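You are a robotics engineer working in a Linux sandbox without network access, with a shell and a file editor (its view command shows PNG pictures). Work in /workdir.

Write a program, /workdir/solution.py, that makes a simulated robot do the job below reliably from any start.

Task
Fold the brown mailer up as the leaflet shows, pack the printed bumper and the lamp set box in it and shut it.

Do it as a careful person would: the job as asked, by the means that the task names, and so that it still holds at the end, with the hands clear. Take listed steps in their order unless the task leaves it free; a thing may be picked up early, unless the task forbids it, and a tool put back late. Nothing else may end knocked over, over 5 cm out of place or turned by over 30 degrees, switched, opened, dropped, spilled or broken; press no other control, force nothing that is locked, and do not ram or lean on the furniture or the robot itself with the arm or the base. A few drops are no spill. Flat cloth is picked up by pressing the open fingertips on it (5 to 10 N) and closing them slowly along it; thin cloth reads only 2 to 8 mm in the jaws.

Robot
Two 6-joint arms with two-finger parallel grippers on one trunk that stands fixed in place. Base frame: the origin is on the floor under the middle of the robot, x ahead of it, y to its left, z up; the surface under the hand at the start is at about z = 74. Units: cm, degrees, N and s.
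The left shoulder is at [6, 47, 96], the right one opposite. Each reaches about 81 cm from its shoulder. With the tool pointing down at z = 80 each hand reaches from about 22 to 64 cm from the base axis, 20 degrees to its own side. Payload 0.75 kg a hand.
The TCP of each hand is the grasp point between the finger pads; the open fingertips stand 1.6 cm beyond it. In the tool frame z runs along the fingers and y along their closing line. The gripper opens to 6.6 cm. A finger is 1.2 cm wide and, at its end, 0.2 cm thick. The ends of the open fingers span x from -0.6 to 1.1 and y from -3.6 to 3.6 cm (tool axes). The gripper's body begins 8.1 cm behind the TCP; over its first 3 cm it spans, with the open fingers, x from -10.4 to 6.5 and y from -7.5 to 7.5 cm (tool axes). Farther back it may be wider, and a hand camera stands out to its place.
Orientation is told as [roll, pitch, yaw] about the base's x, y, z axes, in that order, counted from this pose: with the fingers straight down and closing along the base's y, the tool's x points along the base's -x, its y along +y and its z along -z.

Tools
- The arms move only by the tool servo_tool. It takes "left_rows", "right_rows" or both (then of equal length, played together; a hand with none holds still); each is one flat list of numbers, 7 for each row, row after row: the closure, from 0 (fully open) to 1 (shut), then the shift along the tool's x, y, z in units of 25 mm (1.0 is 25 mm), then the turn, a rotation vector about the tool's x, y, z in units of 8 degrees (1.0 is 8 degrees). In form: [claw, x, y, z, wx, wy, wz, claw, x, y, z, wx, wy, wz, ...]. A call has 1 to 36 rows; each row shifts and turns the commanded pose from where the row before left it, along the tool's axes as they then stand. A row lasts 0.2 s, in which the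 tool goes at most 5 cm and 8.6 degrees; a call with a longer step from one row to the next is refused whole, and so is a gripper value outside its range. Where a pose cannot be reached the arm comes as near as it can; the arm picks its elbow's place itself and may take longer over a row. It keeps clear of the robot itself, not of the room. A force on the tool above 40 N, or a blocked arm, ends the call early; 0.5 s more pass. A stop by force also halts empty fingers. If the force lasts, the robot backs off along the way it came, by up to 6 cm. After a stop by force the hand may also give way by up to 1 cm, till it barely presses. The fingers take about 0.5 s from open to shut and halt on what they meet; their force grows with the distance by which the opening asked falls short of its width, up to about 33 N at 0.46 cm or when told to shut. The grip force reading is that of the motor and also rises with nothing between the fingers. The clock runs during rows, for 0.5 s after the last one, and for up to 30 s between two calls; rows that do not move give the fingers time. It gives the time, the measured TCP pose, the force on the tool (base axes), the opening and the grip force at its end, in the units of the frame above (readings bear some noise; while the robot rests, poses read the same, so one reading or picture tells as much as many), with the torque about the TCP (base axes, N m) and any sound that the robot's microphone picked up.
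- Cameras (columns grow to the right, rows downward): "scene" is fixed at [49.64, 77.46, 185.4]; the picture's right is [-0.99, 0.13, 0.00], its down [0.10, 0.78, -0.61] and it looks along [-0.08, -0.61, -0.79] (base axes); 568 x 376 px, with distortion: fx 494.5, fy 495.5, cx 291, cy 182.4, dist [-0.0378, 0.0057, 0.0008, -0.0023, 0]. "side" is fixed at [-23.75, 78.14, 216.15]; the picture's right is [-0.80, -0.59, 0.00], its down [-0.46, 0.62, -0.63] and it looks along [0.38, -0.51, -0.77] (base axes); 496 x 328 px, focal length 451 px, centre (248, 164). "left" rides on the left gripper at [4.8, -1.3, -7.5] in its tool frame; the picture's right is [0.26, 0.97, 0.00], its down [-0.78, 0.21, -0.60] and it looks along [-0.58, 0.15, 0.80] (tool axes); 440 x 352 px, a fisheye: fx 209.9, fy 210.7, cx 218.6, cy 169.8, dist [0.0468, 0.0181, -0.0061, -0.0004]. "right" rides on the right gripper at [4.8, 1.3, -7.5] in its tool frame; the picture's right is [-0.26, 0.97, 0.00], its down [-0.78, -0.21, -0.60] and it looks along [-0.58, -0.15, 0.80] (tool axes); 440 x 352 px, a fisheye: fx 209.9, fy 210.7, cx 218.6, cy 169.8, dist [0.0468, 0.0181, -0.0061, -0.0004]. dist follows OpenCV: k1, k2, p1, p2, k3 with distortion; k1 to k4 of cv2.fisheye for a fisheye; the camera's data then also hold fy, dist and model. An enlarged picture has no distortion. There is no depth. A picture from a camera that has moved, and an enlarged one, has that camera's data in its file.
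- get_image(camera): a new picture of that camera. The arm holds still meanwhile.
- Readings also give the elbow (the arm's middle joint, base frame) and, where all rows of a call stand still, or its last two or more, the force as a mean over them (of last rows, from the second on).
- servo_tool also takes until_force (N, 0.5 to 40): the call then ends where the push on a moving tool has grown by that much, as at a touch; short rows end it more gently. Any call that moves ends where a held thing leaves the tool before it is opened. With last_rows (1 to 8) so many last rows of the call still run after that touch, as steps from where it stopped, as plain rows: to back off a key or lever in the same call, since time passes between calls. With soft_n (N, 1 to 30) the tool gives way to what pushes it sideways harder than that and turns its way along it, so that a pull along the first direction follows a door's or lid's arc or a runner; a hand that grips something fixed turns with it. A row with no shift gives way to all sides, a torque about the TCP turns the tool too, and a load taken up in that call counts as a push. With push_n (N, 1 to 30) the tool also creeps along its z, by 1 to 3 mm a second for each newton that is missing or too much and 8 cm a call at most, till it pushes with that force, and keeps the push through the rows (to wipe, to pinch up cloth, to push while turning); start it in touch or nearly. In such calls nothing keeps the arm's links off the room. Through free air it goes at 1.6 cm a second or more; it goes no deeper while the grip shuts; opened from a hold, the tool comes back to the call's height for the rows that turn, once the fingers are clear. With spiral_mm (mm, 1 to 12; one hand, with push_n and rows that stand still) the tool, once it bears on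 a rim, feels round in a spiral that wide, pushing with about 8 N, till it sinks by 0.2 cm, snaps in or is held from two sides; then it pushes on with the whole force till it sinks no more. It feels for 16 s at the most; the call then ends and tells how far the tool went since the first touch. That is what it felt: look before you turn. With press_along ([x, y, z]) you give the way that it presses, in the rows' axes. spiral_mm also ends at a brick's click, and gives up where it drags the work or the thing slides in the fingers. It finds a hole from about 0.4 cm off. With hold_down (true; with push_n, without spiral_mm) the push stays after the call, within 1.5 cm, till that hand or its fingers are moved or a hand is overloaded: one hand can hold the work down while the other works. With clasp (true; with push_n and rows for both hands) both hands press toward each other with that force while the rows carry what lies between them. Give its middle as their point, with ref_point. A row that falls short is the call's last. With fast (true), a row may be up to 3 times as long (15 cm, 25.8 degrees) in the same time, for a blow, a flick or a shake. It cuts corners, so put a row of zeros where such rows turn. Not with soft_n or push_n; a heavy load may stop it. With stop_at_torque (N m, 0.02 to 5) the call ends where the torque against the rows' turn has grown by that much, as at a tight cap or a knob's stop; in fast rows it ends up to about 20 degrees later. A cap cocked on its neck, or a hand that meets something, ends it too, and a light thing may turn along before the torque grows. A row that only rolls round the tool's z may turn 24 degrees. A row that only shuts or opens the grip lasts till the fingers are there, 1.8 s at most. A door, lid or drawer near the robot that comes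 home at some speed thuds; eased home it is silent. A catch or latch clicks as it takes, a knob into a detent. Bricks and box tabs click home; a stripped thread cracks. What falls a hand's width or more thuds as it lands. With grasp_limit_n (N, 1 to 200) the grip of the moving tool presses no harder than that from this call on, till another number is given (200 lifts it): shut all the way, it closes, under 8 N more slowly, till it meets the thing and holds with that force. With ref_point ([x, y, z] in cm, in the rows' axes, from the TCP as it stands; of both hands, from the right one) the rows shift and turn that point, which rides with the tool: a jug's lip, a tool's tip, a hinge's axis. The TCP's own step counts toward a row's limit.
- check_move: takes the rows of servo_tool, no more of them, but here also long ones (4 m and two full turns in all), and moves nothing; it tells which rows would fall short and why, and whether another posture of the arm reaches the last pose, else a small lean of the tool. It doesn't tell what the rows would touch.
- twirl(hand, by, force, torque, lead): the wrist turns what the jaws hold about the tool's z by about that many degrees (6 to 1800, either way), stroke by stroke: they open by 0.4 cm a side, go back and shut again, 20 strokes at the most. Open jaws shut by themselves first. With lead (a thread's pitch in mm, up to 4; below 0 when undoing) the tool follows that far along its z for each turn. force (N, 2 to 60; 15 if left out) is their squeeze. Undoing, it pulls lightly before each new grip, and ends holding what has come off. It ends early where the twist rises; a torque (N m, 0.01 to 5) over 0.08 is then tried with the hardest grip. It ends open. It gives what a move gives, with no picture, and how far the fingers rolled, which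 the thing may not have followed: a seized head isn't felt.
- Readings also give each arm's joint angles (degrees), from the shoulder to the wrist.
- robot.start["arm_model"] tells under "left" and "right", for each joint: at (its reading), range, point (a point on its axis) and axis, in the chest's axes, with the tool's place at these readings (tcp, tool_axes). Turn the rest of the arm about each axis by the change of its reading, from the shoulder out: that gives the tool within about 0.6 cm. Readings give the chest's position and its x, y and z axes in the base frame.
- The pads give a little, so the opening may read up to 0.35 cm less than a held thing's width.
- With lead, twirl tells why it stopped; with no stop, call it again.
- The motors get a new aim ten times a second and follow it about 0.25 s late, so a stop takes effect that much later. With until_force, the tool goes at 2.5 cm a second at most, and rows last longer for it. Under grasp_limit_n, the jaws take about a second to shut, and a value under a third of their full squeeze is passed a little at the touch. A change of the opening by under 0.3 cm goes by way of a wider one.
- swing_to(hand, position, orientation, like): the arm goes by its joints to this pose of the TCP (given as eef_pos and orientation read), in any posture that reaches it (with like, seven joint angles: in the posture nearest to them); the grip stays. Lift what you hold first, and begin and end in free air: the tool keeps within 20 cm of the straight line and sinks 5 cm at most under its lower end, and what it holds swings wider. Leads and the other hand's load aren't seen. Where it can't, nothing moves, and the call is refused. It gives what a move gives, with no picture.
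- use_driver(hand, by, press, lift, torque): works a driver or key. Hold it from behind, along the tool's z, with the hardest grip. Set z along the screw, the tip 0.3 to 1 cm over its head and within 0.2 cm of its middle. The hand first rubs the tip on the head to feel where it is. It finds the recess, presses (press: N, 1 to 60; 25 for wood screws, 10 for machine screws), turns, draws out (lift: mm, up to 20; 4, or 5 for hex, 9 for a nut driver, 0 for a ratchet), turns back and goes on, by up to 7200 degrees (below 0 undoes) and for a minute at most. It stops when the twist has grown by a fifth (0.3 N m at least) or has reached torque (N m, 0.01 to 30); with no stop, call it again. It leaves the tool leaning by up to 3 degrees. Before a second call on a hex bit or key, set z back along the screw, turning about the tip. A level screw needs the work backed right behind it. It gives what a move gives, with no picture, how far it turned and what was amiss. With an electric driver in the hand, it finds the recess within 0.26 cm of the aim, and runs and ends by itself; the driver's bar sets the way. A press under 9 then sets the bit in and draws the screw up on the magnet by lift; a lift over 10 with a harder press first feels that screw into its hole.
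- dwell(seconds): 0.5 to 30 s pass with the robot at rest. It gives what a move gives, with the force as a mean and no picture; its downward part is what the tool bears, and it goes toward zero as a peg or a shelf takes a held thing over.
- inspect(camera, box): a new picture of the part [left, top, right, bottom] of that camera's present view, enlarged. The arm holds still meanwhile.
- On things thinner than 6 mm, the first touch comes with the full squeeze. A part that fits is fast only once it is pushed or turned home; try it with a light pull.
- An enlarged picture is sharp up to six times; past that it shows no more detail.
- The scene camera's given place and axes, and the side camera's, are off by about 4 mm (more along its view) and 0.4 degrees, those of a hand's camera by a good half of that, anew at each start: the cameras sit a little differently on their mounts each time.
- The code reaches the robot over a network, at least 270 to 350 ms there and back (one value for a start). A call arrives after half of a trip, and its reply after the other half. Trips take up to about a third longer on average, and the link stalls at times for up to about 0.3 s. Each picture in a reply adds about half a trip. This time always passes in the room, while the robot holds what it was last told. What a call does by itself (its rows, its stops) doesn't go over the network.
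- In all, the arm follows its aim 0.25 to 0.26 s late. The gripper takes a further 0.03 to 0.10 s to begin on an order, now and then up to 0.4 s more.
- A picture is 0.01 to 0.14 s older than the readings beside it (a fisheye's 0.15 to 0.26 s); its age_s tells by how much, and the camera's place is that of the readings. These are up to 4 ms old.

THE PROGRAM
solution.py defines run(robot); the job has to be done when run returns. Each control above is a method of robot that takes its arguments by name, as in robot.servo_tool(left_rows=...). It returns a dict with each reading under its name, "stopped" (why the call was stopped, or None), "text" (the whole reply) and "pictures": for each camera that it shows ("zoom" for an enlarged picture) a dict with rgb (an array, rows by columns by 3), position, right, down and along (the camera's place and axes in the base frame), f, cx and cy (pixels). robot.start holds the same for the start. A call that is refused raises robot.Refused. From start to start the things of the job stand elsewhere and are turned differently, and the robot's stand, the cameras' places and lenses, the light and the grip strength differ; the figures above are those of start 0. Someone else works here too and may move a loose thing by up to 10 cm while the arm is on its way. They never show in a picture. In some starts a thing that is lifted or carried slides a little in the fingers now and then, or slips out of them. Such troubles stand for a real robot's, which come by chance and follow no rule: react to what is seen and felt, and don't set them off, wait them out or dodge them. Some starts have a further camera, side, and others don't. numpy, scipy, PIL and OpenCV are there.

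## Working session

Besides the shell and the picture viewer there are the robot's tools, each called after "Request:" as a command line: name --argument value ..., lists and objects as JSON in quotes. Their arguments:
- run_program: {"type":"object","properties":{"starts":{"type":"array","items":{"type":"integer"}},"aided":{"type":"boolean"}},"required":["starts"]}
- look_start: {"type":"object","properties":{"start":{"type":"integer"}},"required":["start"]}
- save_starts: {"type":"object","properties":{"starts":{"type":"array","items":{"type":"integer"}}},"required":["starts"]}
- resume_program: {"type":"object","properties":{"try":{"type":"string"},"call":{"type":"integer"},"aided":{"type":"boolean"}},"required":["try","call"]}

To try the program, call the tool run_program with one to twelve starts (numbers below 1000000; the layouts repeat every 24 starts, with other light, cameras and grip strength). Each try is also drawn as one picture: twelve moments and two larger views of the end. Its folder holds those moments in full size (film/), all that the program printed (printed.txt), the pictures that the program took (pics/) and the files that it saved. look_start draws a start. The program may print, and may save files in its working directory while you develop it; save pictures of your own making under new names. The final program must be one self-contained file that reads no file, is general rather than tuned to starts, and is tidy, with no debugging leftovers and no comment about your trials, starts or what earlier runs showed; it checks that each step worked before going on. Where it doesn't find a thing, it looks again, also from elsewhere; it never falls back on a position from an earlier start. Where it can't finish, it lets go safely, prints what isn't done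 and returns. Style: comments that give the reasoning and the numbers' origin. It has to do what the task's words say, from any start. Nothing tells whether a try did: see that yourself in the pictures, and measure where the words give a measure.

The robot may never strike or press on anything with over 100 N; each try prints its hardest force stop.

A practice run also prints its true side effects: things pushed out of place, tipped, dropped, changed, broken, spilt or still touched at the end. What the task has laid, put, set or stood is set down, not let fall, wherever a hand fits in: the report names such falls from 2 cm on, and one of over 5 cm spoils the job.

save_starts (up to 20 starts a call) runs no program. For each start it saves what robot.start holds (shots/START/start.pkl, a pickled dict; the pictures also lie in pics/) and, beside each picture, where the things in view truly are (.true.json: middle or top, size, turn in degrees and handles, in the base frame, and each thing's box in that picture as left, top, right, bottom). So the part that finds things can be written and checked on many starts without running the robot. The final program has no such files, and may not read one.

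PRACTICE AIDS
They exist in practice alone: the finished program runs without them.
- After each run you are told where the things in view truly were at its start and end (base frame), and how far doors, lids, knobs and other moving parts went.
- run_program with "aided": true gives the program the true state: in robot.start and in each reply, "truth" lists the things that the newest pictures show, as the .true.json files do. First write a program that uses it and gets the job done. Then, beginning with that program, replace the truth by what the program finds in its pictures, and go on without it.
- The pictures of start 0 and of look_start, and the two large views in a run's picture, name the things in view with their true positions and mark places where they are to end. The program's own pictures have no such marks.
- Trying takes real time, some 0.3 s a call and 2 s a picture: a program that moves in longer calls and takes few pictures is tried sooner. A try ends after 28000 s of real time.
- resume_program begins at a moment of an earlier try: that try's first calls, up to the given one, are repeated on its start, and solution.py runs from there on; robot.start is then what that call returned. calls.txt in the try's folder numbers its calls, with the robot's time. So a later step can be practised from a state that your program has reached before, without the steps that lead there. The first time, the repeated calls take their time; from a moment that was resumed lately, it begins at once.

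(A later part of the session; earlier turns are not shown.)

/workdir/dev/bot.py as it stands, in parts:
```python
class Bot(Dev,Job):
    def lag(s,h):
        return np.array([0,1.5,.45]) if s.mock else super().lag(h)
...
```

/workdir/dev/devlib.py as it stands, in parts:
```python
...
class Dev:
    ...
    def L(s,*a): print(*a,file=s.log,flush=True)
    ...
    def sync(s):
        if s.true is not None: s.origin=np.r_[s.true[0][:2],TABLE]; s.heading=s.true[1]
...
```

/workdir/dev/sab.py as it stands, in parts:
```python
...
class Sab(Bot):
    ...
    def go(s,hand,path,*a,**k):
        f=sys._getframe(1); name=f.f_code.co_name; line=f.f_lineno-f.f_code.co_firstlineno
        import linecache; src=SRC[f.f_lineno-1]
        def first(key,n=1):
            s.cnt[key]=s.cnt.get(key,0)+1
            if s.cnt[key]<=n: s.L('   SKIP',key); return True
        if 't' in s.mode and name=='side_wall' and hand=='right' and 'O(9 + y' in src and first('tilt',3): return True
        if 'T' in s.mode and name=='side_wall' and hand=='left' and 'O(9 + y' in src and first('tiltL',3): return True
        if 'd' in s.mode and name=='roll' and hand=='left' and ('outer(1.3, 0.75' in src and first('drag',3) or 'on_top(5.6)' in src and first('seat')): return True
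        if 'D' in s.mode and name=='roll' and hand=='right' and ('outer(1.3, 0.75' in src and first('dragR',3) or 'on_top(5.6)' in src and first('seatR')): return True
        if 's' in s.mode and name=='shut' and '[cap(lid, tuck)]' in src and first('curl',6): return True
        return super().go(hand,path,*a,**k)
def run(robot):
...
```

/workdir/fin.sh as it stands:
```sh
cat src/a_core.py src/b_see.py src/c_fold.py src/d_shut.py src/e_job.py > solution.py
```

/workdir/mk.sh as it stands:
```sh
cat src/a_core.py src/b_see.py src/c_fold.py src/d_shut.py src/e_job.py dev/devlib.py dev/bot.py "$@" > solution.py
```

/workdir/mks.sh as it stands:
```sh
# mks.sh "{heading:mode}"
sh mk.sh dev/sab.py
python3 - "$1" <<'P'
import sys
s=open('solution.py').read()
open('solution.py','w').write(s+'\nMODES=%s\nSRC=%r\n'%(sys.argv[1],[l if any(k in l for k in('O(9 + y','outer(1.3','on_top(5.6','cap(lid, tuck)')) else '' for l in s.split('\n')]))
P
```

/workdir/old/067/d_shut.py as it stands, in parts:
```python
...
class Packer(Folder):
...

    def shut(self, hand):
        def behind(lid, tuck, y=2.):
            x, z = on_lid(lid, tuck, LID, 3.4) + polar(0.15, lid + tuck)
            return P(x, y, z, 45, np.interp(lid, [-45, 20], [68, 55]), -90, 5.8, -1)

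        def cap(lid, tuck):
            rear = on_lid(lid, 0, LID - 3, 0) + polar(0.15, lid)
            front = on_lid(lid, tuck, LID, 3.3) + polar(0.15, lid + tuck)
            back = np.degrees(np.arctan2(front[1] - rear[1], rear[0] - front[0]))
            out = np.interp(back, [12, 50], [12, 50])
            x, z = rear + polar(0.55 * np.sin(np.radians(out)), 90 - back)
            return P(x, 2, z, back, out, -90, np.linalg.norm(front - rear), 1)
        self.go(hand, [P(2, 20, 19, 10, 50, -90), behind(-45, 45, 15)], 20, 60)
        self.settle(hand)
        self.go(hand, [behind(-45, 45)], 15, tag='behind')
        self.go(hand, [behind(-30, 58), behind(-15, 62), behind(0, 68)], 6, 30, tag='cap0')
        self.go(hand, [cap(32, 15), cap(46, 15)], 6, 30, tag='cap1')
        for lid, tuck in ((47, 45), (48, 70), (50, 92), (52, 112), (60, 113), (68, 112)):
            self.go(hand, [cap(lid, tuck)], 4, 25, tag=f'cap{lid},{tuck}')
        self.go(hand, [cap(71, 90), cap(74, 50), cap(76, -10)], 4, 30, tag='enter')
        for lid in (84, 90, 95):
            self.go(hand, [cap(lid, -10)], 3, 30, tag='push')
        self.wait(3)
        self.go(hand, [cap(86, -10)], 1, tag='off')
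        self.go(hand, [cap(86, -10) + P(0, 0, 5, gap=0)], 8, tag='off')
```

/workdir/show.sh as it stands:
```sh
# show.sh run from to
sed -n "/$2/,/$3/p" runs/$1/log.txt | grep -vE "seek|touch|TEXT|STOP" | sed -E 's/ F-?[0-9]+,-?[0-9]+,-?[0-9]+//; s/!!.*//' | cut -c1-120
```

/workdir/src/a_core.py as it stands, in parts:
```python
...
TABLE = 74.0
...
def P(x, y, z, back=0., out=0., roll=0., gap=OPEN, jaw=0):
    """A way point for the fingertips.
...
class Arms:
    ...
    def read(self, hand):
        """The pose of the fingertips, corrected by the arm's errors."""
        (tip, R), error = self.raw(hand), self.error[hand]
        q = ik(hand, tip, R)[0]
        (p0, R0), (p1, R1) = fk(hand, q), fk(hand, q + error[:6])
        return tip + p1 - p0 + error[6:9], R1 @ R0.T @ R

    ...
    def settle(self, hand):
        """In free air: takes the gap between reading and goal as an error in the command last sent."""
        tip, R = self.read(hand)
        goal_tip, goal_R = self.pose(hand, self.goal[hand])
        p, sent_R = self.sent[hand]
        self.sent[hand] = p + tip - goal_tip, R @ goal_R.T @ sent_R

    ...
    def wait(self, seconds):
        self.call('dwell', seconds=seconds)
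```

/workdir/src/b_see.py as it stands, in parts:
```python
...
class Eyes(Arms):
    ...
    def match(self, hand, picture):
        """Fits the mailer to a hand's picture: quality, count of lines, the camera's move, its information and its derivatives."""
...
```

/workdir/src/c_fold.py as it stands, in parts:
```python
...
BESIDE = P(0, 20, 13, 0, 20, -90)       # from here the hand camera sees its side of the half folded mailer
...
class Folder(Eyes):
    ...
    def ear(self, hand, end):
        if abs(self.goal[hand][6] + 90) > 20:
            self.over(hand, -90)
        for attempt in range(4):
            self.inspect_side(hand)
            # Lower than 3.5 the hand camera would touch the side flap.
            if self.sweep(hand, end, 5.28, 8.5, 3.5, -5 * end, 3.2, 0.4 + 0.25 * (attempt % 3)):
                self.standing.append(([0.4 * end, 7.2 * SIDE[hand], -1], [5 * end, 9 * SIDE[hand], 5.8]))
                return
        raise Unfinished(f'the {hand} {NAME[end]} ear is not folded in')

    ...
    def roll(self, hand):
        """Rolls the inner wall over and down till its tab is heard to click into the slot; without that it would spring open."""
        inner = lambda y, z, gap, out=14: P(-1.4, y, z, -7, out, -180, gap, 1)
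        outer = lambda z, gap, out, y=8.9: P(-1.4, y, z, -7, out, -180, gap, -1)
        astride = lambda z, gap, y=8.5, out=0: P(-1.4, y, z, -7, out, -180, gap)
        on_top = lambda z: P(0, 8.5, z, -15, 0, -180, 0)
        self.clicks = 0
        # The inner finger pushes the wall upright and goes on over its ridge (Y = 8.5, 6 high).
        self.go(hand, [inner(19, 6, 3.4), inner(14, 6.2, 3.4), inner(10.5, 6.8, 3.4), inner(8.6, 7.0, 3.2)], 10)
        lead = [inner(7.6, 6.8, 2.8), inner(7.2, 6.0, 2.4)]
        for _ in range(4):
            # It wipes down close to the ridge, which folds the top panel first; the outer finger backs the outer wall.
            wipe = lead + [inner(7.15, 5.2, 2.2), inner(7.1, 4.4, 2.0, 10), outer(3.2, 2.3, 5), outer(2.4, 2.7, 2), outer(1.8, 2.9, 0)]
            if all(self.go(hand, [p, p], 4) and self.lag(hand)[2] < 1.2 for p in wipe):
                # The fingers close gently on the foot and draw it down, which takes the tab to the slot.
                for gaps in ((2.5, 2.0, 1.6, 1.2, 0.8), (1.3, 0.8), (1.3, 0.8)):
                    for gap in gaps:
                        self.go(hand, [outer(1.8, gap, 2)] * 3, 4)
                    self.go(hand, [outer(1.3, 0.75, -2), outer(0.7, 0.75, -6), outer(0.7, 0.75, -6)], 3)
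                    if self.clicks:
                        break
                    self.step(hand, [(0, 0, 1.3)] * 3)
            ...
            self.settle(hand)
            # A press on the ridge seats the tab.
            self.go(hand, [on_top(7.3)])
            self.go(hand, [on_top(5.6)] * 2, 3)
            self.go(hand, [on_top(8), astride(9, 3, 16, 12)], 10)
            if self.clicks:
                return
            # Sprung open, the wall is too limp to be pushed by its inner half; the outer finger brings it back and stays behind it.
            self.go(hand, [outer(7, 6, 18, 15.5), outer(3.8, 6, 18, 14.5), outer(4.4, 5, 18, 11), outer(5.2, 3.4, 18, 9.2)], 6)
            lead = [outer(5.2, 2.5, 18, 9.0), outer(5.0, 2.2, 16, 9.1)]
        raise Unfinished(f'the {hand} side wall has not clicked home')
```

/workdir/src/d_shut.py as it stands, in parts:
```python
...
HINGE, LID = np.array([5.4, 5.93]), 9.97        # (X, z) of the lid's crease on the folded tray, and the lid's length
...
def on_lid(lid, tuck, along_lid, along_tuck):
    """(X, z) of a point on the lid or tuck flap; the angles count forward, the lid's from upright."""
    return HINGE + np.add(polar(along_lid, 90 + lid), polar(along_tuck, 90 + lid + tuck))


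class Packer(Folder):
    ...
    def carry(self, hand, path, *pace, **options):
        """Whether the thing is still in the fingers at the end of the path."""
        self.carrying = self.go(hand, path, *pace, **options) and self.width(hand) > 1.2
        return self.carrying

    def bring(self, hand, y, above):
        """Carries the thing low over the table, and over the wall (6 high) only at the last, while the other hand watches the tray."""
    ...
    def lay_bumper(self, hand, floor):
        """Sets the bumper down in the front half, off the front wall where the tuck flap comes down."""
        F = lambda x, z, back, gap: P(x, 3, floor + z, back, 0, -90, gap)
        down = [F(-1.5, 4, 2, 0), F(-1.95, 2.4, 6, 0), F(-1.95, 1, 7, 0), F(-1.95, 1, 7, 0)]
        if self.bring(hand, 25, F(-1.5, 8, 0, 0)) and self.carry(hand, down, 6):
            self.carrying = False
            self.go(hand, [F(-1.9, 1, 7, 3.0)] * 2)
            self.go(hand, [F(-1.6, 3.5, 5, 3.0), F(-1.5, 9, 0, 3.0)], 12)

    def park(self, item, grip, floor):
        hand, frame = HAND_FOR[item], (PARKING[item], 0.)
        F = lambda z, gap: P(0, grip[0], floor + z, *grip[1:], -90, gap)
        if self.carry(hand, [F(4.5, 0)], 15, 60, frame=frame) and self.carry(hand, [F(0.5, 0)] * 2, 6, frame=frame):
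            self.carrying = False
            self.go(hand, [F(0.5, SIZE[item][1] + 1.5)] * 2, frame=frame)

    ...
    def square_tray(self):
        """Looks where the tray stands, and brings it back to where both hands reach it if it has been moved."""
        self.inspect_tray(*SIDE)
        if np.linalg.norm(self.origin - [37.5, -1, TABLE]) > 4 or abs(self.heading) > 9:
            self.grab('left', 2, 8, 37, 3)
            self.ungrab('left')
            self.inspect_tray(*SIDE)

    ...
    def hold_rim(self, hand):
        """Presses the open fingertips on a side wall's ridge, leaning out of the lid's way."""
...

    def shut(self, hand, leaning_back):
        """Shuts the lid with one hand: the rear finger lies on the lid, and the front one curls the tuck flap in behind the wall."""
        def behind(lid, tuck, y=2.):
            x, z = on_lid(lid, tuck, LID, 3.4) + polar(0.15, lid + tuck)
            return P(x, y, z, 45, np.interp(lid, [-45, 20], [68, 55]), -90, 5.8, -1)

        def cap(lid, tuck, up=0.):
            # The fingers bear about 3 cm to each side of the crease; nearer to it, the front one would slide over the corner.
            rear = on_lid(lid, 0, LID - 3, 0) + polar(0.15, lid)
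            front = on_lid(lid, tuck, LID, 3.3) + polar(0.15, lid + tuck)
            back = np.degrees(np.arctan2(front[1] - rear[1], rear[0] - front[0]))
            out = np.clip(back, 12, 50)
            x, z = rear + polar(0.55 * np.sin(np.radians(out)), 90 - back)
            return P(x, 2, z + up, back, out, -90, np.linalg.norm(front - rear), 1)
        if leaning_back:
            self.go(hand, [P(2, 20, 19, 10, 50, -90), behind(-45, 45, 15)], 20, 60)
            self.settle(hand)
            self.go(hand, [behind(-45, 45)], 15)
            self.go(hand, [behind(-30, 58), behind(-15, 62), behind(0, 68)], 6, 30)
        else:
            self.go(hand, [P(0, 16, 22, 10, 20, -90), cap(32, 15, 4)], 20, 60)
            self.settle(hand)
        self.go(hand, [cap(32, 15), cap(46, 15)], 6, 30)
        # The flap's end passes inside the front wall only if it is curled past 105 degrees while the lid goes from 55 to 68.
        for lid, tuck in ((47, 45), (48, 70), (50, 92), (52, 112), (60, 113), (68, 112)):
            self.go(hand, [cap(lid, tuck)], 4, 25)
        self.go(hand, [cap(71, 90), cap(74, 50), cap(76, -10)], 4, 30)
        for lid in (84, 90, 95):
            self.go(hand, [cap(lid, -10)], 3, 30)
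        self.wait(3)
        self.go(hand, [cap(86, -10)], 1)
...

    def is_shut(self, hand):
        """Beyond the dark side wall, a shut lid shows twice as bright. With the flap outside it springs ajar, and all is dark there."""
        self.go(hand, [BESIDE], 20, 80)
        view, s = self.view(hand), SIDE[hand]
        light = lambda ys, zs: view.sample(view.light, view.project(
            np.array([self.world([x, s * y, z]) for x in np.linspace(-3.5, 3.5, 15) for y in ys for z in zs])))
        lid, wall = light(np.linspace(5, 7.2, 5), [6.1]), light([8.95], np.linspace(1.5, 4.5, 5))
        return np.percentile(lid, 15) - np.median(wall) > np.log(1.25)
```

```bash
cd /workdir && cat > dev/rolls2.py <<'E'
import re,sys,glob
for f in sorted(sum((glob.glob(f'runs/{r}_start*/log.txt') for r in sys.argv[1:]),[])):
    A={}; cur=None; dy=None
    for l in open(f):
        for k,v in re.findall(r' (F|B|[LR](?:o|t|i|fe|be))(-?\d+)(?= |$)',l.split('|box')[-1].split('!!')[0] if '|box' in l else l if 'STATE' in l else ''): A[k]=int(v)
        if 'edge dy' in l: dy=l.split()[-1]
        m=re.match(r'(\d+) (roll):(\d+) \|(\w) (\S+) e(\S+) F(\S+) w(\S+) \|box (\S+)',l)
        if m:
            H=m[4].upper(); y=abs(float(m[5].split(',')[1])); z=m[5].split(',')[2]
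            if cur is None or cur[0]!=H: cur=[H,0,0]; print(); print(f"{f[5:-8].replace('_start',':'):7} {H} dy{dy:>5} by{float(m[9].split(',')[1])*(1 if H=='L' else -1):+.1f}",end=' ')
            w=float(m[8])
            cur[1]+=1
            if cur[1]<=5: print(f"({y},{z}){A.get(H+'o',0)}/{A.get(H+'t',0)}/{A.get(H+'i',0)}",end=' ')
            if w<1.0 and not cur[2]: cur[2]=1; print('clampY',y,end=' ')
E
python3 dev/rolls2.py 068 069
```

```text
068:1   R dy-0.05 by+0.2 (10.4,6.3)79/49/33 (8.9,6.2)89/49/33 (8.3,5.7)91/68/39 (8.0,5.0)89/80/50 (8.1,4.1)89/94/53 clampY 8.5 
068:1   L dy-0.13 by+0.3 (10.5,6.6)80/48/27 (9.4,6.5)88/48/27 (8.6,6.0)91/66/33 (8.3,5.3)91/81/38 (8.3,4.6)88/96/44 clampY 8.7 
068:11  R dy-0.19 by-0.4 (10.1,6.4)80/44/41 (8.9,6.3)89/44/41 (8.1,5.7)91/58/51 (7.7,5.2)91/66/58 (7.9,4.2)88/84/63 clampY 8.4 
068:11  L dy 0.13 by+0.6 (10.6,6.6)78/44/35 (9.2,6.5)87/44/35 (8.5,5.9)90/57/44 (8.2,5.2)90/69/52 (8.2,4.6)90/86/54 clampY 8.8 
068:15  R dy-0.24 by-0.2 (10.3,6.5)80/44/31 (9.1,6.4)88/44/31 (8.2,5.8)91/65/39 (7.8,5.2)91/74/46 (8.0,4.4)88/86/56 clampY 8.3 
068:15  L dy  0.1 by+0.3 (10.3,6.4)83/42/40 (9.2,6.3)90/46/40 (8.3,5.7)90/58/53 (8.1,5.1)90/65/60 (8.3,4.2)90/86/66 clampY 8.7 
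068:17  R dy-0.07 by+0.4 (10.3,6.5)81/50/28 (8.9,6.4)91/52/28 (8.2,5.8)91/71/37 (7.9,5.1)89/79/46 (8.0,4.3)89/97/49 clampY 8.5 
068:17  L dy 0.05 by-0.1 (10.4,6.6)85/38/26 (9.2,6.4)91/45/29 (8.5,5.8)91/62/39 (8.2,5.1)91/75/47 (8.4,4.3)88/96/47 clampY 8.8 
068:19  R dy-0.11 by+0.0 (10.6,6.6)87/8/35 (9.8,6.4)91/15/35 (9.0,6.2)91/54/35 (8.7,5.9)91/84/13 (8.5,6.1)91/81/17 clampY 8.6 
068:2   R dy 0.01 by+0.3 (10.6,6.8)79/41/26 (9.5,6.7)86/43/26 (8.6,6.1)91/58/32 (8.2,5.5)91/75/38 (8.2,4.8)89/90/44 clampY 8.5 
068:2   L dy-0.17 by+0.2 (10.6,6.4)86/38/24 (9.5,6.2)91/52/24 (8.4,5.7)91/69/39 (8.0,5.1)91/81/48 (8.2,4.4)89/96/48 clampY 8.6 
068:20  R dy-0.13 by+0.3 (10.5,6.6)84/44/17 (9.4,6.5)91/54/17 (8.6,6.1)91/78/20 (8.0,5.5)91/86/29 (7.9,4.8)89/96/42 clampY 8.5 
068:20  L dy-0.07 by+0.0 (10.0,6.4)88/48/26 (8.9,6.3)90/55/30 (8.2,5.7)90/68/39 (8.0,4.8)90/83/47 (8.3,4.3)88/96/50 clampY 8.7 
068:3   R dy-0.02 by+0.6 (10.4,6.4)82/53/33 (9.2,6.3)91/55/33 (8.2,5.6)91/73/45 (7.9,4.8)88/78/54 (8.1,4.5)88/84/61 clampY 8.5 
068:3   L dy-0.04 by-0.5 (10.3,6.6)82/44/27 (9.0,6.5)90/46/27 (8.2,5.7)90/65/38 (8.0,5.3)90/73/45 (8.2,4.4)88/96/47 clampY 8.6 
068:4   R dy-0.11 by-0.2 (10.4,6.4)79/44/34 (9.1,6.3)88/44/34 (8.3,5.8)91/60/43 (8.0,5.2)88/68/56 (8.1,4.4)88/89/56 clampY 8.4 
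068:4   L dy  0.1 by+0.5 (10.5,6.6)83/42/28 (9.4,6.4)90/46/28 (8.5,5.8)90/60/40 (8.2,5.1)90/71/49 (8.2,5.1)90/71/49 clampY 8.8 
068:9   R dy -0.1 by+0.1 (10.2,6.5)78/48/37 (8.9,6.4)89/48/37 (8.2,5.8)91/65/47 (7.7,5.2)91/71/59 (8.0,4.3)88/86/64 clampY 8.4 
068:9   L dy 0.07 by-0.1 (10.3,6.4)87/49/25 (9.4,6.3)91/57/25 (8.5,5.7)91/72/39 (8.2,4.9)91/82/48 (8.2,4.9)91/82/48 clampY 8.7 
069:0   R dy-0.35 by-0.0 (10.4,6.4)73/45/40 (9.1,6.4)82/48/40 (8.3,5.8)86/58/50 (8.1,5.3)86/70/56 (8.1,4.5)86/66/87 clampY 8.3 
069:11  R dy-0.16 by-0.4 (10.2,6.4)80/43/39 (8.9,6.3)89/44/39 (8.2,5.7)91/61/46 (7.7,5.0)91/61/51 (8.1,4.6)87/82/61 clampY 8.4 
069:11  L dy 0.06 by+0.7 (10.3,6.5)82/45/33 (9.1,6.5)90/45/33 (8.4,5.8)90/60/41 (8.2,5.4)90/68/47 (8.4,4.5)90/92/50 clampY 8.8 
069:18  R dy-0.09 by+0.1 (10.3,6.7)76/51/30 (9.1,6.6)85/51/30 (8.1,6.0)90/63/37 (7.8,5.4)90/76/42 (8.0,4.6)88/94/45 clampY 8.4 
069:18  L dy 0.07 by+0.2 (10.4,6.5)84/43/33 (9.2,6.4)90/47/33 (8.3,5.8)90/63/45 (8.2,5.4)90/70/54 (8.3,4.4)90/93/54 clampY 8.7 
069:19  R dy-0.13 by+0.2 (10.6,6.5)71/52/42 (9.3,6.3)81/56/43 (8.5,5.7)85/66/52 (8.1,5.0)87/66/70 (8.1,4.3)87/80/74 clampY 8.4 
069:19  L dy-0.21 by-0.0 (10.2,6.2)82/47/37 (9.1,6.1)90/47/37 (8.3,5.5)90/65/46 (7.9,4.9)90/72/53 (8.1,4.0)90/93/53 clampY 8.5 
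069:21  R dy 0.11 by+0.3 (10.4,6.3)79/49/39 (9.3,6.3)87/49/39 (8.4,5.7)91/68/45 (8.1,5.1)89/72/54 (8.1,4.0)89/93/57 clampY 8.6 
069:21  L dy 0.06 by+0.0 (10.7,6.3)91/3/27 (10.1,6.4)91/12/27 (9.2,6.0)91/80/27 (8.2,5.3)86/78/47 (8.1,4.4)88/91/56 clampY 8.6 
069:22  R dy 0.01 by+0.1 (10.5,6.3)91/5/20 (9.9,6.2)91/17/20 (9.2,5.9)91/73/20 (8.0,5.4)91/82/31 (7.9,4.6)89/94/42 clampY 8.4 
069:22  L dy-0.11 by+0.2 (10.5,6.6)79/46/35 (9.2,6.5)88/48/35 (8.6,5.9)90/62/42 (8.2,5.2)88/74/50 (8.1,4.5)90/92/50 clampY 8.7 
069:5   R dy-0.21 by-0.2 (10.2,6.6)82/37/24 (9.0,6.6)90/37/24 (8.2,6.0)90/57/33 (7.8,5.5)90/69/39 (7.9,4.7)89/89/47 clampY 8.4 
069:5   L dy-0.16 by+0.5 (10.4,6.5)86/39/20 (9.4,6.3)91/48/20 (8.6,5.8)91/71/27 (8.1,5.2)91/87/30 (8.1,4.5)91/96/41 clampY 8.6 
069:6   R dy-0.04 by+0.2 (10.5,6.4)91/3/24 (10.0,6.4)91/10/24 (9.1,6.1)92/62/24 (8.6,5.9)92/84/11 (8.7,6.0)92/82/14 clampY 8.5 
069:6   L dy 0.06 by+0.1 (10.3,6.6)85/48/28 (9.3,6.4)91/56/28 (8.3,5.8)91/69/42 (8.1,5.1)89/76/48 (8.2,4.5)89/85/60 clampY 8.7 
069:7   R dy-0.17 by+0.2 (10.5,6.6)80/47/23 (9.2,6.5)89/50/23 (8.5,5.9)91/73/29 (8.1,5.4)91/82/38 (8.1,4.5)88/97/47 clampY 8.4 
069:7   L dy-0.01 by+0.4 (10.8,6.3)91/7/23 (10.2,6.3)91/17/23 (8.6,5.9)91/72/30 (8.1,5.1)89/84/38 (8.2,4.3)89/95/54 clampY 8.7 
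069:8   R dy 0.08 by+0.4 (10.3,6.5)84/44/27 (9.2,6.3)91/49/27 (8.4,5.9)91/66/37 (7.9,5.2)91/79/42 (8.1,4.2)89/92/55 clampY 8.5 
069:8   L dy 0.08 by-0.1 (10.0,6.5)88/51/30 (8.9,6.3)91/59/33 (8.1,5.7)91/72/41 (8.0,5.1)91/81/48 (8.3,4.2)91/91/70 clampY 8.7 
```

```bash
cd /workdir && for s in 5 8 11 18 19 7; do echo "== $s"; grep -E "ITEM|is_shut (T|F)|DONE" runs/069_start$s/log.txt | tail -8; grep STATE runs/069_start$s/log.txt | tail -1; done; grep -E "lay_|bring" runs/069_start5/log.txt | cut -c1-150
```

```text
== 5
   ITEM lamp set box [ 2.  -2.   1.2] -88 0
   ITEM printed bumper [-2.   0.3  1.5] -96 90
   ITEM lamp set box [ 1.9 -2.   1.2] -87 0
408 is_shut True
414 is_shut True
   ITEM printed bumper [-1.6  0.9  1.5] -97 90
   ITEM lamp set box [ 2.4 -1.4  1.2] -87 0
DONE
   STATE B91 F89 Lbe90 Lfe90 Li98 Lo90 Lt81 Lw92 Rbe90 Rfe90 Ri96 Ro90 Rt83 Rw100 lid91 tuck88 (array([38.2, -0.2, 74.1]), 2.0, 0)
== 8
   ITEM lamp set box [ 2.5 -2.5  1.2] -91 0
   ITEM printed bumper [-1.5  0.1  1.1] -90 0
   ITEM lamp set box [ 2.3 -2.4  1.2] -91 0
472 is_shut True
478 is_shut True
   ITEM printed bumper [-0.9  0.6  1.1] -91 0
   ITEM lamp set box [ 2.9 -2.   1.2] -93 0
DONE
   STATE B91 F83 Lbe90 Lfe90 Li100 Lo90 Lt80 Lw91 Rbe90 Rfe90 Ri98 Ro90 Rt81 Rw100 lid92 tuck88 (array([38.6, -0.8, 74.1]), 3.0, 0)
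== 11
   ITEM lamp set box [ 2.  -1.5  1.2] -90 0
   ITEM printed bumper [-1.7  0.9  1.1] 91 0
   ITEM lamp set box [ 1.8 -1.5  1.2] -90 0
442 is_shut True
448 is_shut True
   ITEM printed bumper [-1.2  1.5  1.1] 90 0
   ITEM lamp set box [ 2.3 -0.9  1.2] -91 0
DONE
   STATE B91 F87 Lbe90 Lfe89 Li96 Lo90 Lt83 Lw94 Rbe90 Rfe90 Ri96 Ro90 Rt83 Rw101 lid91 tuck88 (array([38.2, -0.1, 74.1]), 1.0, 0)
== 18
   ITEM lamp set box [ 2.2 -2.4  1.2] -94 0
   ITEM printed bumper [-1.3 -0.3  1.1] -89 0
   ITEM lamp set box [ 2.3 -2.4  1.2] -93 0
421 is_shut True
427 is_shut True
   ITEM printed bumper [-0.9  0.2  1.1] -89 0
   ITEM lamp set box [ 2.6 -1.9  1.2] -93 0
DONE
   STATE B91 F89 Lbe90 Lfe90 Li96 Lo90 Lt84 Lw92 Rbe90 Rfe90 Ri96 Ro90 Rt83 Rw100 lid91 tuck88 (array([38.6, -0.7, 74.1]), 1.0, 0)
== 19
   ITEM lamp set box [ 2.4 -2.5  1.2] 89 0
   ITEM printed bumper [-1.7 -0.1  1.1] 90 0
   ITEM lamp set box [ 2.2 -2.3  1.2] 90 0
450 is_shut True
456 is_shut True
   ITEM printed bumper [-1.2  0.3  1.1] 90 0
   ITEM lamp set box [ 2.6 -1.8  1.2] 90 0
DONE
   STATE B91 F89 Lbe90 Lfe89 Li95 Lo90 Lt85 Lw90 Rbe91 Rfe90 Ri95 Ro90 Rt84 Rw100 lid91 tuck88 (array([38. , -0.8, 74.1]), 3.0, 0)
== 7
   ITEM lamp set box [ 2.6 -2.6  1.2] 90 0
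   ITEM printed bumper [-1.4 -0.5  1.1] 91 0
   ITEM lamp set box [ 2.5 -2.6  1.2] 89 0
412 is_shut True
418 is_shut True
   ITEM printed bumper [-1.   0.2  1.1] 92 0
   ITEM lamp set box [ 3.  -1.9  1.2] 90 0
DONE
   STATE B91 F89 Lbe90 Lfe90 Li98 Lo90 Lt81 Lw92 Rbe90 Rfe90 Ri98 Ro90 Rt81 Rw100 lid91 tuck88 (array([38.5, -0.7, 74.1]), 3.0, 0)
353 bring:2 |r -2.0,-20.0,4.7 e0.0,-0.0,0.2 F14,12,-7 w3.99 |box 0.1,0.3 0
355 bring:5 |r -0.3,-2.7,7.7 e0.2,-0.2,0.0 F-14,-17,-0 w3.99 |box 0.0,0.3 0
356 lay_lamp:3 |r 0.4,-2.1,0.7 e0.2,0.4,0.1 F-15,-18,5 w3.99 |box 0.0,0.3 0 !! rrail~lid 0.8@7/8
357 lay_lamp:5 |r 0.4,-2.1,0.7 e0.2,0.4,0.1 F2,2,-1 w4.81 |box 0.0,0.3 0 !! rrail~lid 0.8@0/4
358 lay_lamp:6 |r 1.9,-2.3,1.2 e-0.2,0.2,-0.4 F14,19,-7 w4.61 |box 0.0,0.3 0
359 lay_lamp:7 |r -0.9,-2.3,9.0 e-0.1,0.2,-0.1 F-1,-3,-9 w4.61 |box 0.0,0.3 0
374 bring:2 |l -1.8,24.8,4.7 e0.2,-0.2,0.2 F11,-10,-6 w2.28 |box 0.1,0.4 0
376 bring:5 |l -1.5,3.1,7.4 e-0.0,0.1,-0.4 F-12,21,-0 w2.28 |box 0.0,0.5 1
377 lay_bumper:4 |l -1.4,2.4,2.3 e0.6,-0.6,1.5 F-13,19,15 w2.28 |box 0.0,0.5 1
378 lay_bumper:6 |l -1.4,2.8,0.9 e0.5,-0.2,0.1 F-7,10,4 w2.99 |box 0.0,0.5 1
379 lay_bumper:7 |l -1.4,3.1,8.6 e0.1,0.1,-0.2 F12,-19,-4 w2.99 |box 0.0,0.5 1
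```

```bash
cd /workdir && grep -n "SIZE\b" src/b_see.py | head -3; sed -n '/MARK roll_sides/,$p' runs/069_start8/log.txt | grep -E " F[0-9]+( |$)| B[0-9]+|STATE|MARK|packed|lifted|REFRESH" | sed -E 's/ F-?[0-9]+,-?[0-9]+,-?[0-9]+//' | cut -c1-140; for r in runs/068_start* runs/069_start*; do grep -h "lay_bumper:4" $r/log.txt | cut -c1-90; grep ITEM $r/log.txt | head -1; done
```

```text
27:SIZE = {BUMPER: (10.6, 2.4), LAMP: (7.0, 4.2)}
142:        corners = np.array([[1, 1], [1, -1], [-1, -1], [-1, 1]]) * SIZE[item] / 2
MARK roll_sides 330
336 sweep:15 |l 5.0,8.0,10.1 e0.3,0.3,-0.1 w6.57 |box 0.3,-0.3 -1 t4 F91 Lw95 lid2
337 sweep:17 |l 4.9,5.8,10.2 e0.0,-0.1,-0.2 w5.52 |box 0.3,-0.3 -1 F88 Lw130 lid-2
353 grab:19 |l -5.2,2.3,3.2 e0.0,0.3,-0.1 w0.22 |box 0.4,-0.2 0 t1 F89
354 pressed |l -4.9,1.4,2.9 e0.3,-0.6,-0.4 w0.21 |box 0.8,-1.0 1 F91 Lw97
365 sweep:25 |r 4.2,-16.0,14.0 e0.2,0.0,0.1 w3.02 |box 0.4,-0.4 0 B86 Lw91 Rw100
371 tuck:19 |r 6.2,-4.2,17.4 e0.3,0.3,-0.0 w0.22 |box 0.3,-0.5 -0 t1 B83 tuck15
   STATE B82 F91 Lbe90 Lfe90 Li100 Lo90 Lt80 Lw91 Rbe90 Rfe90 Ri98 Ro90 Rt81 Rw100 lid-29 tuck50 (array([38. , -1.3, 74.1]), 2.0, 0)
   STATE B82 F91 Lbe90 Lfe90 Li100 Lo90 Lt80 Lw91 Rbe90 Rfe90 Ri98 Ro90 Rt81 Rw100 lid-29 tuck50 (array([38. , -1.4, 74.1]), 1.0, 0)
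MARK fold_lid 383
396 lifted lamp set box ((0.0, 0, -20), np.float64(-0.0033200028937727666)) 4.06
401 packed:3 |r -3.2,-11.2,13.8 e-0.2,-0.2,-0.2 w6.55 |box 0.4,-0.3 1 !! rbig~tuck 0.5@0/6
403 packed:3 |r -3.0,-16.0,13.9 e0.0,-0.0,-0.1 w6.55 |box 0.4,-0.3 1
405 packed:3 |r -2.4,-6.2,13.7 e-0.4,-0.2,-0.3 w6.55 |box 0.4,-0.3 1
406 packed lamp set box False
417 lifted lamp set box ((0.0, 0, 0), np.float64(-0.0887357328416698)) 4.04
426 packed:3 |r -2.9,-10.9,14.3 e0.1,0.1,0.3 w6.61 |box 0.2,-0.3 -0
427 packed lamp set box True
437 lifted printed bumper ((2.8, 0, 0), np.float64(0.16297088495369394)) 2.32
445 packed:3 |l -2.8,11.0,14.1 e0.2,0.0,0.1 w6.58 |box 0.2,-0.2 1
446 packed printed bumper True
   STATE B82 F91 Lbe90 Lfe90 Li100 Lo90 Lt80 Lw91 Rbe90 Rfe90 Ri98 Ro90 Rt81 Rw100 lid-28 tuck50 (array([38.2, -1.4, 74.1]), 4.0, 0)
MARK pack_both 446
457 shut:22 |l -1.3,2.2,13.0 e0.6,0.2,-0.0 w6.32 |box 0.4,0.1 0 B91 lid40
464 shut:26 |l -3.4,2.1,9.1 e0.8,0.1,0.1 w6.21 |box 0.6,0.2 -1 F83 lid74 tuck97
   STATE B91 F83 Lbe90 Lfe90 Li100 Lo90 Lt80 Lw91 Rbe91 Rfe90 Ri98 Ro90 Rt81 Rw100 lid92 tuck88 (array([38.6, -0.9, 74.1]), 3.0, 0)
   STATE B91 F83 Lbe90 Lfe90 Li100 Lo90 Lt80 Lw91 Rbe90 Rfe90 Ri98 Ro90 Rt81 Rw100 lid92 tuck88 (array([38.6, -0.8, 74.1]), 3.0, 0)
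   STATE B91 F83 Lbe90 Lfe90 Li100 Lo90 Lt80 Lw91 Rbe90 Rfe90 Ri98 Ro90 Rt81 Rw100 lid92 tuck88 (array([38.6, -0.8, 74.1]), 3.0, 0)
MARK close 478
   STATE B91 F83 Lbe90 Lfe90 Li100 Lo90 Lt80 Lw91 Rbe90 Rfe90 Ri98 Ro90 Rt81 Rw100 lid92 tuck88 (array([38.6, -0.8, 74.1]), 3.0, 0)
397 lay_bumper:4 |l -1.8,2.7,1.3 e0.2,-0.3,0.2 F-14,20,4 w2.30 |box 0.0,0.0 0
   ITEM printed bumper [15.7 23.8  0.9] -90 0
424 lay_bumper:4 |l -1.8,2.7,1.0 e0.1,-0.3,0.0 F-9,13,4 w2.35 |box -0.1,0.1 0
   ITEM printed bumper [14.1 31.9  0.8] 149 0
391 lay_bumper:4 |l -1.9,2.7,0.8 e0.1,-0.3,-0.2 F-13,18,5 w2.28 |box -0.3,-0.3 0
   ITEM printed bumper [15.4 23.5  0.9] -94 0
412 lay_bumper:4 |l -2.1,2.7,1.3 e-0.1,-0.3,0.3 F-14,20,4 w2.30 |box -0.3,0.0 0
   ITEM printed bumper [15.6 25.   0.9] -91 0
379 lay_bumper:4 |l -1.6,2.6,0.9 e0.4,-0.4,-0.0 F-13,16,3 w2.30 |box -0.0,-0.3 -1
   ITEM printed bumper [15.7 24.3  0.9] -90 0
394 lay_bumper:4 |l -1.7,2.9,0.9 e0.2,-0.1,-0.1 F-13,17,4 w2.31 |box -0.7,-0.5 -1 !! lrail
   ITEM printed bumper [-4.5 32.   0.8] 170 0
445 lay_bumper:4 |l -2.0,2.7,1.0 e-0.0,-0.3,0.0 F-15,21,4 w2.28 |box -0.5,0.2 0
   ITEM printed bumper [15.6 25.   0.9] -90 0
409 lay_bumper:4 |l -1.8,2.7,1.2 e0.1,-0.3,0.1 F-13,19,5 w2.29 |box -0.2,-0.3 0
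   ITEM printed bumper [15.3 23.5  0.9] -91 0
411 lay_bumper:4 |l -1.9,2.8,1.2 e0.1,-0.2,0.1 F-13,20,5 w2.30 |box -0.2,0.4 0
   ITEM printed bumper [15.3 23.9  0.9] 87 0
390 lay_bumper:4 |l -1.9,2.7,1.0 e0.0,-0.3,-0.1 F-12,18,4 w2.28 |box 0.1,-0.0 0
   ITEM printed bumper [-0.9 36.4  0.8] -16 0
419 lay_bumper:4 |l -1.8,2.9,1.0 e0.1,-0.1,0.3 F-13,17,10 w2.29 |box 0.1,-0.2 -0
   ITEM printed bumper [ 6.2 38.   0.8] 114 0
388 lay_bumper:4 |l -1.7,2.9,1.2 e0.3,-0.1,0.0 F-13,18,5 w2.23 |box -0.6,-0.1 -1
   ITEM printed bumper [ 5.8 49.4  0.8] 19 0
379 lay_bumper:4 |l -1.9,2.7,1.0 e0.0,-0.3,0.0 F-10,14,5 w2.29 |box -0.3,0.2 0
   ITEM printed bumper [15.6 24.1  0.9] 88 0
377 lay_bumper:4 |l -1.4,2.4,2.3 e0.6,-0.6,1.5 F-13,19,15 w2.28 |box 0.0,0.5 1
   ITEM printed bumper [14.4 26.5  0.8] -3 0
400 lay_bumper:4 |l -1.7,2.7,1.4 e0.3,-0.3,0.3 F-8,11,8 w2.26 |box -0.0,-0.1 -0
   ITEM printed bumper [-2.9 38.5  0.8] 141 0
381 lay_bumper:4 |l -1.9,2.6,1.2 e0.0,-0.4,0.0 F-12,19,4 w2.26 |box 0.3,0.0 -1
   ITEM printed bumper [13.3 34.3  0.8] 135 0
441 lay_bumper:4 |l -2.0,3.0,1.2 e-0.0,0.0,0.1 F-12,18,4 w2.32 |box 0.2,-0.2 -0
   ITEM printed bumper [16.  25.1  0.9] -95 0
```

```bash
cd /workdir && mkdir -p old/069 && cp src/*.py old/069/ && python3 - <<'E'
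p='src/c_fold.py'; s=open(p).read()
a=s.index("        lead = [inner(7.6, 6.8, 2.8), inner(7.2, 6.0, 2.4)]")
b=s.index("            if all(self.go(hand, [p, p], 4)")
s=s[:a]+'''        lead = [inner(7.6, 6.8, 2.8), inner(7.2, 6.0, 2.4, 18), outer(5.3, 1.5, 18, 8.6)]
        for _ in range(4):
            # The outer finger presses the outer wall against the ears. That puts the inner one close to the ridge, where its wipe
            # folds the top panel first; farther out it would lever the inner wall over the ears' edges.
            wipe = lead + [outer(4.8, 1.5, 16, 8.6), outer(4.1, 1.9, 10, 8.6), outer(3.2, 2.3, 5, 8.7), outer(2.4, 2.7, 2), outer(1.8, 2.9, 0)]
'''+s[b:]
s=s.replace('''outer(4.4, 5, 18, 11), outer(5.2, 3.4, 18, 9.2)], 6)
            lead = [outer(5.2, 2.5, 18, 9.0), outer(5.0, 2.2, 16, 9.1)]''','''outer(4.4, 5, 18, 11), outer(5.4, 3.6, 18, 8.9)], 6)
            lead = [outer(5.7, 2.2, 18, 8.7), outer(5.7, 1.2, 18, 8.6), outer(5.2, 1.2, 18, 8.6)]''')
open(p,'w').write(s)

p='src/d_shut.py'; s=open(p).read()
a=s.index("        F = lambda x, z, back, gap: P(x, 3, floor + z, back, 0, -90, gap)")
b=s.index("    def park(")
s=s[:a]+'''        F = lambda x, z, back, gap, roll=-93: P(x, 3, floor + z, back, 0, roll, gap)
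        if not self.bring(hand, 25, F(-1.5, 8, 0, 0)):
            return
        # Its far end is turned a little off the lamp set box, and farther if it still comes to rest on that.
        for roll in (-93, -101):
            if not self.carry(hand, [F(-1.5, 4, 2, 0, roll), F(-1.95, 2.4, 6, 0, roll), *[F(-1.95, 1, 7, 0, roll)] * 2], 6):
                return
            if self.lag(hand)[2] < 0.8:
                break
        self.carrying = False
        self.go(hand, [F(-1.9, 1, 7, 3.0, roll)] * 2)
        self.go(hand, [F(-1.6, 3.5, 5, 3.0, roll), F(-1.5, 9, 0, 3.0)], 12)

'''+s[b:]
s=s.replace("def shut(self, hand, leaning_back):","def shut(self, hand):")
a=s.index("        if leaning_back:")
b=s.index("        self.go(hand, [cap(32, 15), cap(46, 15)], 6, 30)")
s=s[:a]+'''        self.go(hand, [P(2, 20, 19, 10, 50, -90), behind(-45, 45, 15)], 20, 60)
        self.settle(hand)
        self.go(hand, [behind(-45, 45)], 15)
        self.go(hand, [behind(-30, 58), behind(-15, 62), behind(0, 68)], 6, 30)
'''+s[b:]
s=s.replace('''    def is_shut(''','''    def reopen(self, hand):
        """Bends a lid that has sprung ajar (to about 55 degrees) right back, with the shut fingers put under its end from the side."""
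        def under(lid, y=5.):
            x, z = on_lid(lid, 90, LID + 0.6, np.interp(lid, [-70, 0, 55], [1.2, 2, 3.5]))
            return P(x, y, z, 0, 65, -90, 0)
        self.go(hand, [under(55, 16)], 20, 80)
        self.settle(hand)
        self.go(hand, [under(55)], 8)
        self.go(hand, [under(lid) for lid in np.linspace(40, -70, 8)], 6)
        self.wait(4)
        self.go(hand, [under(-50), under(-20), under(-20, 16), P(2, 20, 19, 10, 50, -90)], 10)

    def is_shut(''')
open(p,'w').write(s)

p='src/e_job.py'; s=open(p).read()
s=s.replace('''        for attempt in range(4):
            self.shut('left', attempt == 0)
''','''        for attempt in range(4):
            if attempt:
                self.reopen('left')
            self.shut('left')
''')
open(p,'w').write(s)

p='dev/sab.py'; s=open(p).read()
s=s.replace("        return super().go(hand,path,*a,**k)","""        if name=='roll' and 'for p in wipe' in src or name=='<genexpr>' and 'for p in wipe' in src:
            if ('w' if hand=='right' else 'W') in s.mode:
                s.cnt['w'+hand]=n=s.cnt.get('w'+hand,0)+1
                if n<=5:
                    s.L('   SKIP wipe'); path=[[P(-1.4,y,z,-7,o,-180,g,1) for y,z,g,o in((7.6,6.8,2.8,14),(6.9,6.2,3.0,14),(6.6,5.4,3.0,14),(6.8,4.8,2.7,12),(7,4.2,2.3,10))][n-1]]*2
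        return super().go(hand,path,*a,**k)""").replace("'tdsDT'","'tdsDTwW'")
open(p,'w').write(s)
s=open('mks.sh').read().replace("'cap(lid, tuck)')","'cap(lid, tuck)','for p in wipe')"); open('mks.sh','w').write(s)
E
cat dev/mock.py | head -40; sh mks.sh "{}" && python3 dev/mock.py 6 | tail -30
```

```text
# kinematic stand-in: python3 dev/mock.py [start]  (runs solution.py, perfect arms, box fixed)
import sys,os,pickle,json,glob,numpy as np
from scipy.spatial.transform import Rotation as Rot
n=sys.argv[1] if len(sys.argv)>1 else '6'
st=pickle.load(open(f'/workdir/shots/{n}/start.pkl','rb')); D=np.diag([-1.,1,-1])
class M:
    Refused=RuntimeError
    def __init__(s):
        s.start=st; s.r={k:v for k,v in st.items() if k!='pictures'}; s.r['truth']=[{'name':'brown mailer','centre':[float(os.environ.get('CX',36)),0,74.1],'yaw':-90,'tilt':0}]; st['truth']=s.r['truth']; s.r['truth'][0]['centre'][1]=float(os.environ.get('CY',0)); s.r['text']='click'; s.r['stopped']=None; s.t=0
    def servo_tool(s,**k):
        for h in('left','right'):
            if h+'_rows' not in k: continue
            p=np.array(s.r[h+'_eef_pos'],float); R=Rot.from_euler('xyz',s.r[h+'_orientation'],degrees=True).as_matrix()@D
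            rows=np.array(k[h+'_rows']).reshape(-1,7); assert len(rows)<=36
            for w in rows:
                assert np.linalg.norm(w[1:4])<=2.0 and np.linalg.norm(w[4:])<=1.075,w
                p=p+R@w[1:4]*2.5; R=R@Rot.from_rotvec(np.radians(w[4:]*8)).as_matrix()
            s.r[h+'_eef_pos']=p; s.r[h+'_orientation']=Rot.from_matrix(R@D).as_euler('xyz',degrees=True); s.r[h+'_width']=6.6*(1-w[0])
        return dict(s.r)
    def dwell(s,**k): return dict(s.r)
    def swing_to(s,hand,position,orientation,**k): s.r[hand+'_eef_pos']=position; s.r[hand+'_orientation']=orientation; return dict(s.r)
    def get_image(s,camera): return dict(s.r,pictures=st['pictures'])
    def inspect(s,camera,box): return dict(s.r,pictures={'zoom':st['pictures']['scene']})
src=open('/workdir/solution.py').read(); os.makedirs('/tmp/mock',exist_ok=True); os.chdir('/tmp/mock')
for f in glob.glob('*'): os.remove(f)
g={}; exec(compile(src,'solution.py','exec'),g); m=M()
for kv in os.environ.get('ANG','').split():
    k,v=kv.split('='); m.r['truth'].append({'name':{b:a for a,b in g['SHORT'].items()}[k],'now':float(v)})
for h in('left','right'):
    if os.environ.get('UP'): m.r[h+'_eef_pos']=st[h+'_eef_pos']=[35,22 if h=='left' else -18,90]
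g['run'](m)
for l in open('log.txt'):
    if '!!' in l: print(l.split('|')[0],l.split('!!')[1],end='')
214 roll:14   HH 2.0 cam/rail@0/2
```

```bash
cd /workdir && cat > dev/t_reopen.py <<'E'
def run(robot):
    global BOT; b=BOT=Bot(robot); b.sync(); b.tray=True
    b.hold_rim('right'); b.go('left',[BESIDE],20,80); b.reopen('left'); b.shut('left')
E
sh mk.sh dev/t_reopen.py; for cx in 35 38.5 41; do CX=$cx UP=1 python3 dev/mock.py 6; echo; done; cut -c1-100 /tmp/mock/log.txt | head -14; awk 'length>140' src/*.py
```

```text
12 shut:16   IK l d61.0 [15, 62, 12, 75, 81, -63] [24, 80, 48, 76, 86, -43]
13 shut:17   IK l d60.3 [25, 51, 22, 73, 76, -62] [29, 75, 64, 75, 80, -47]

   TEXT 1 click
1 over:2 |r -4.0,-19.9,14.7 e-0.0,0.1,0.7 F-0,-0,-0 w6.60 |box 0.0,0.0 0
2 hold_rim:4 |r 0.4,-8.5,8.4 e0.4,-0.1,-0.6 F-0,-0,-0 w6.60 |box 0.0,0.0 0
3 hold_rim:6 |r -0.5,-8.8,6.0 e-0.5,-0.3,-0.4 F-0,-0,-0 w6.60 |box 0.0,0.0 0
4 pressed |r -0.5,-8.8,6.0 e-0.5,-0.3,-0.4 F-0,-0,-0 w6.60 |box 0.0,0.0 0
5 run:2 |l 0.3,19.9,12.6 e0.3,-0.1,-0.4 F0,0,1 w6.60 |box 0.0,0.0 0
6 reopen:5 |l -5.6,16.2,8.5 e-0.4,0.2,-0.7 F0,0,1 w0.00 |box 0.0,0.0 0
7 reopen:7 |l -4.9,4.6,9.2 e0.3,-0.4,0.1 F0,0,1 w0.00 |box 0.0,0.0 0
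8 reopen:8 |l 15.2,4.9,11.0 e0.3,-0.1,0.3 F0,0,1 w0.00 |box 0.0,0.0 0
10 reopen:10 |l 1.8,19.9,20.5 e-0.2,-0.1,1.5 F0,0,1 w6.60 |box 0.0,0.0 0
11 shut:14 |l 14.9,14.9,14.9 e0.3,-0.1,0.6 F0,0,1 w5.80 |box 0.0,0.0 0
12 shut:16 |l 14.1,1.8,13.9 e-0.5,-0.2,-0.4 F0,0,1 w5.80 |box 0.0,0.0 0 !! IK l d61.0 [15, 62, 12, 7
13 shut:17 |l 4.1,1.7,16.5 e-0.2,-0.3,1.3 F0,0,1 w5.80 |box 0.0,0.0 0 !! IK l d60.3 [25, 51, 22, 73,
14 shut:18 |l -1.6,1.5,14.6 e0.2,-0.5,1.6 F0,0,1 w6.29 |box 0.0,0.0 0
            wipe = lead + [outer(4.8, 1.5, 16, 8.6), outer(4.1, 1.9, 10, 8.6), outer(3.2, 2.3, 5, 8.7), outer(2.4, 2.7, 2), outer(1.8, 2.9, 0)]
```

```bash
cd /workdir && python3 - <<'E'
p='src/c_fold.py'; s=open(p).read()
s=s.replace("""outer(4.1, 1.9, 10, 8.6), outer(3.2, 2.3, 5, 8.7), outer(2.4, 2.7, 2), outer(1.8, 2.9, 0)]""","""outer(4.1, 1.9, 10, 8.6), outer(3.2, 2.3, 5, 8.7),
                           outer(2.4, 2.7, 2), outer(1.8, 2.9, 0)]""")
open(p,'w').write(s)
p='src/d_shut.py'; s=open(p).read()
s=s.replace("under(-20, 16), P(2, 20, 19, 10, 50, -90)], 10)","under(-20, 16)], 10)").replace("[37.5, -1, TABLE]) > 4 or","[37.5, -1, TABLE]) > 3 or")
open(p,'w').write(s)
E
sh mks.sh "{-6:'ws',5:'Ws',-3:'wW',4:'wWs',-10:'w',8:'W'}" && python3 dev/mock.py 6 | tail
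```

```text
214 roll:15   HH 2.0 cam/rail@0/2
```

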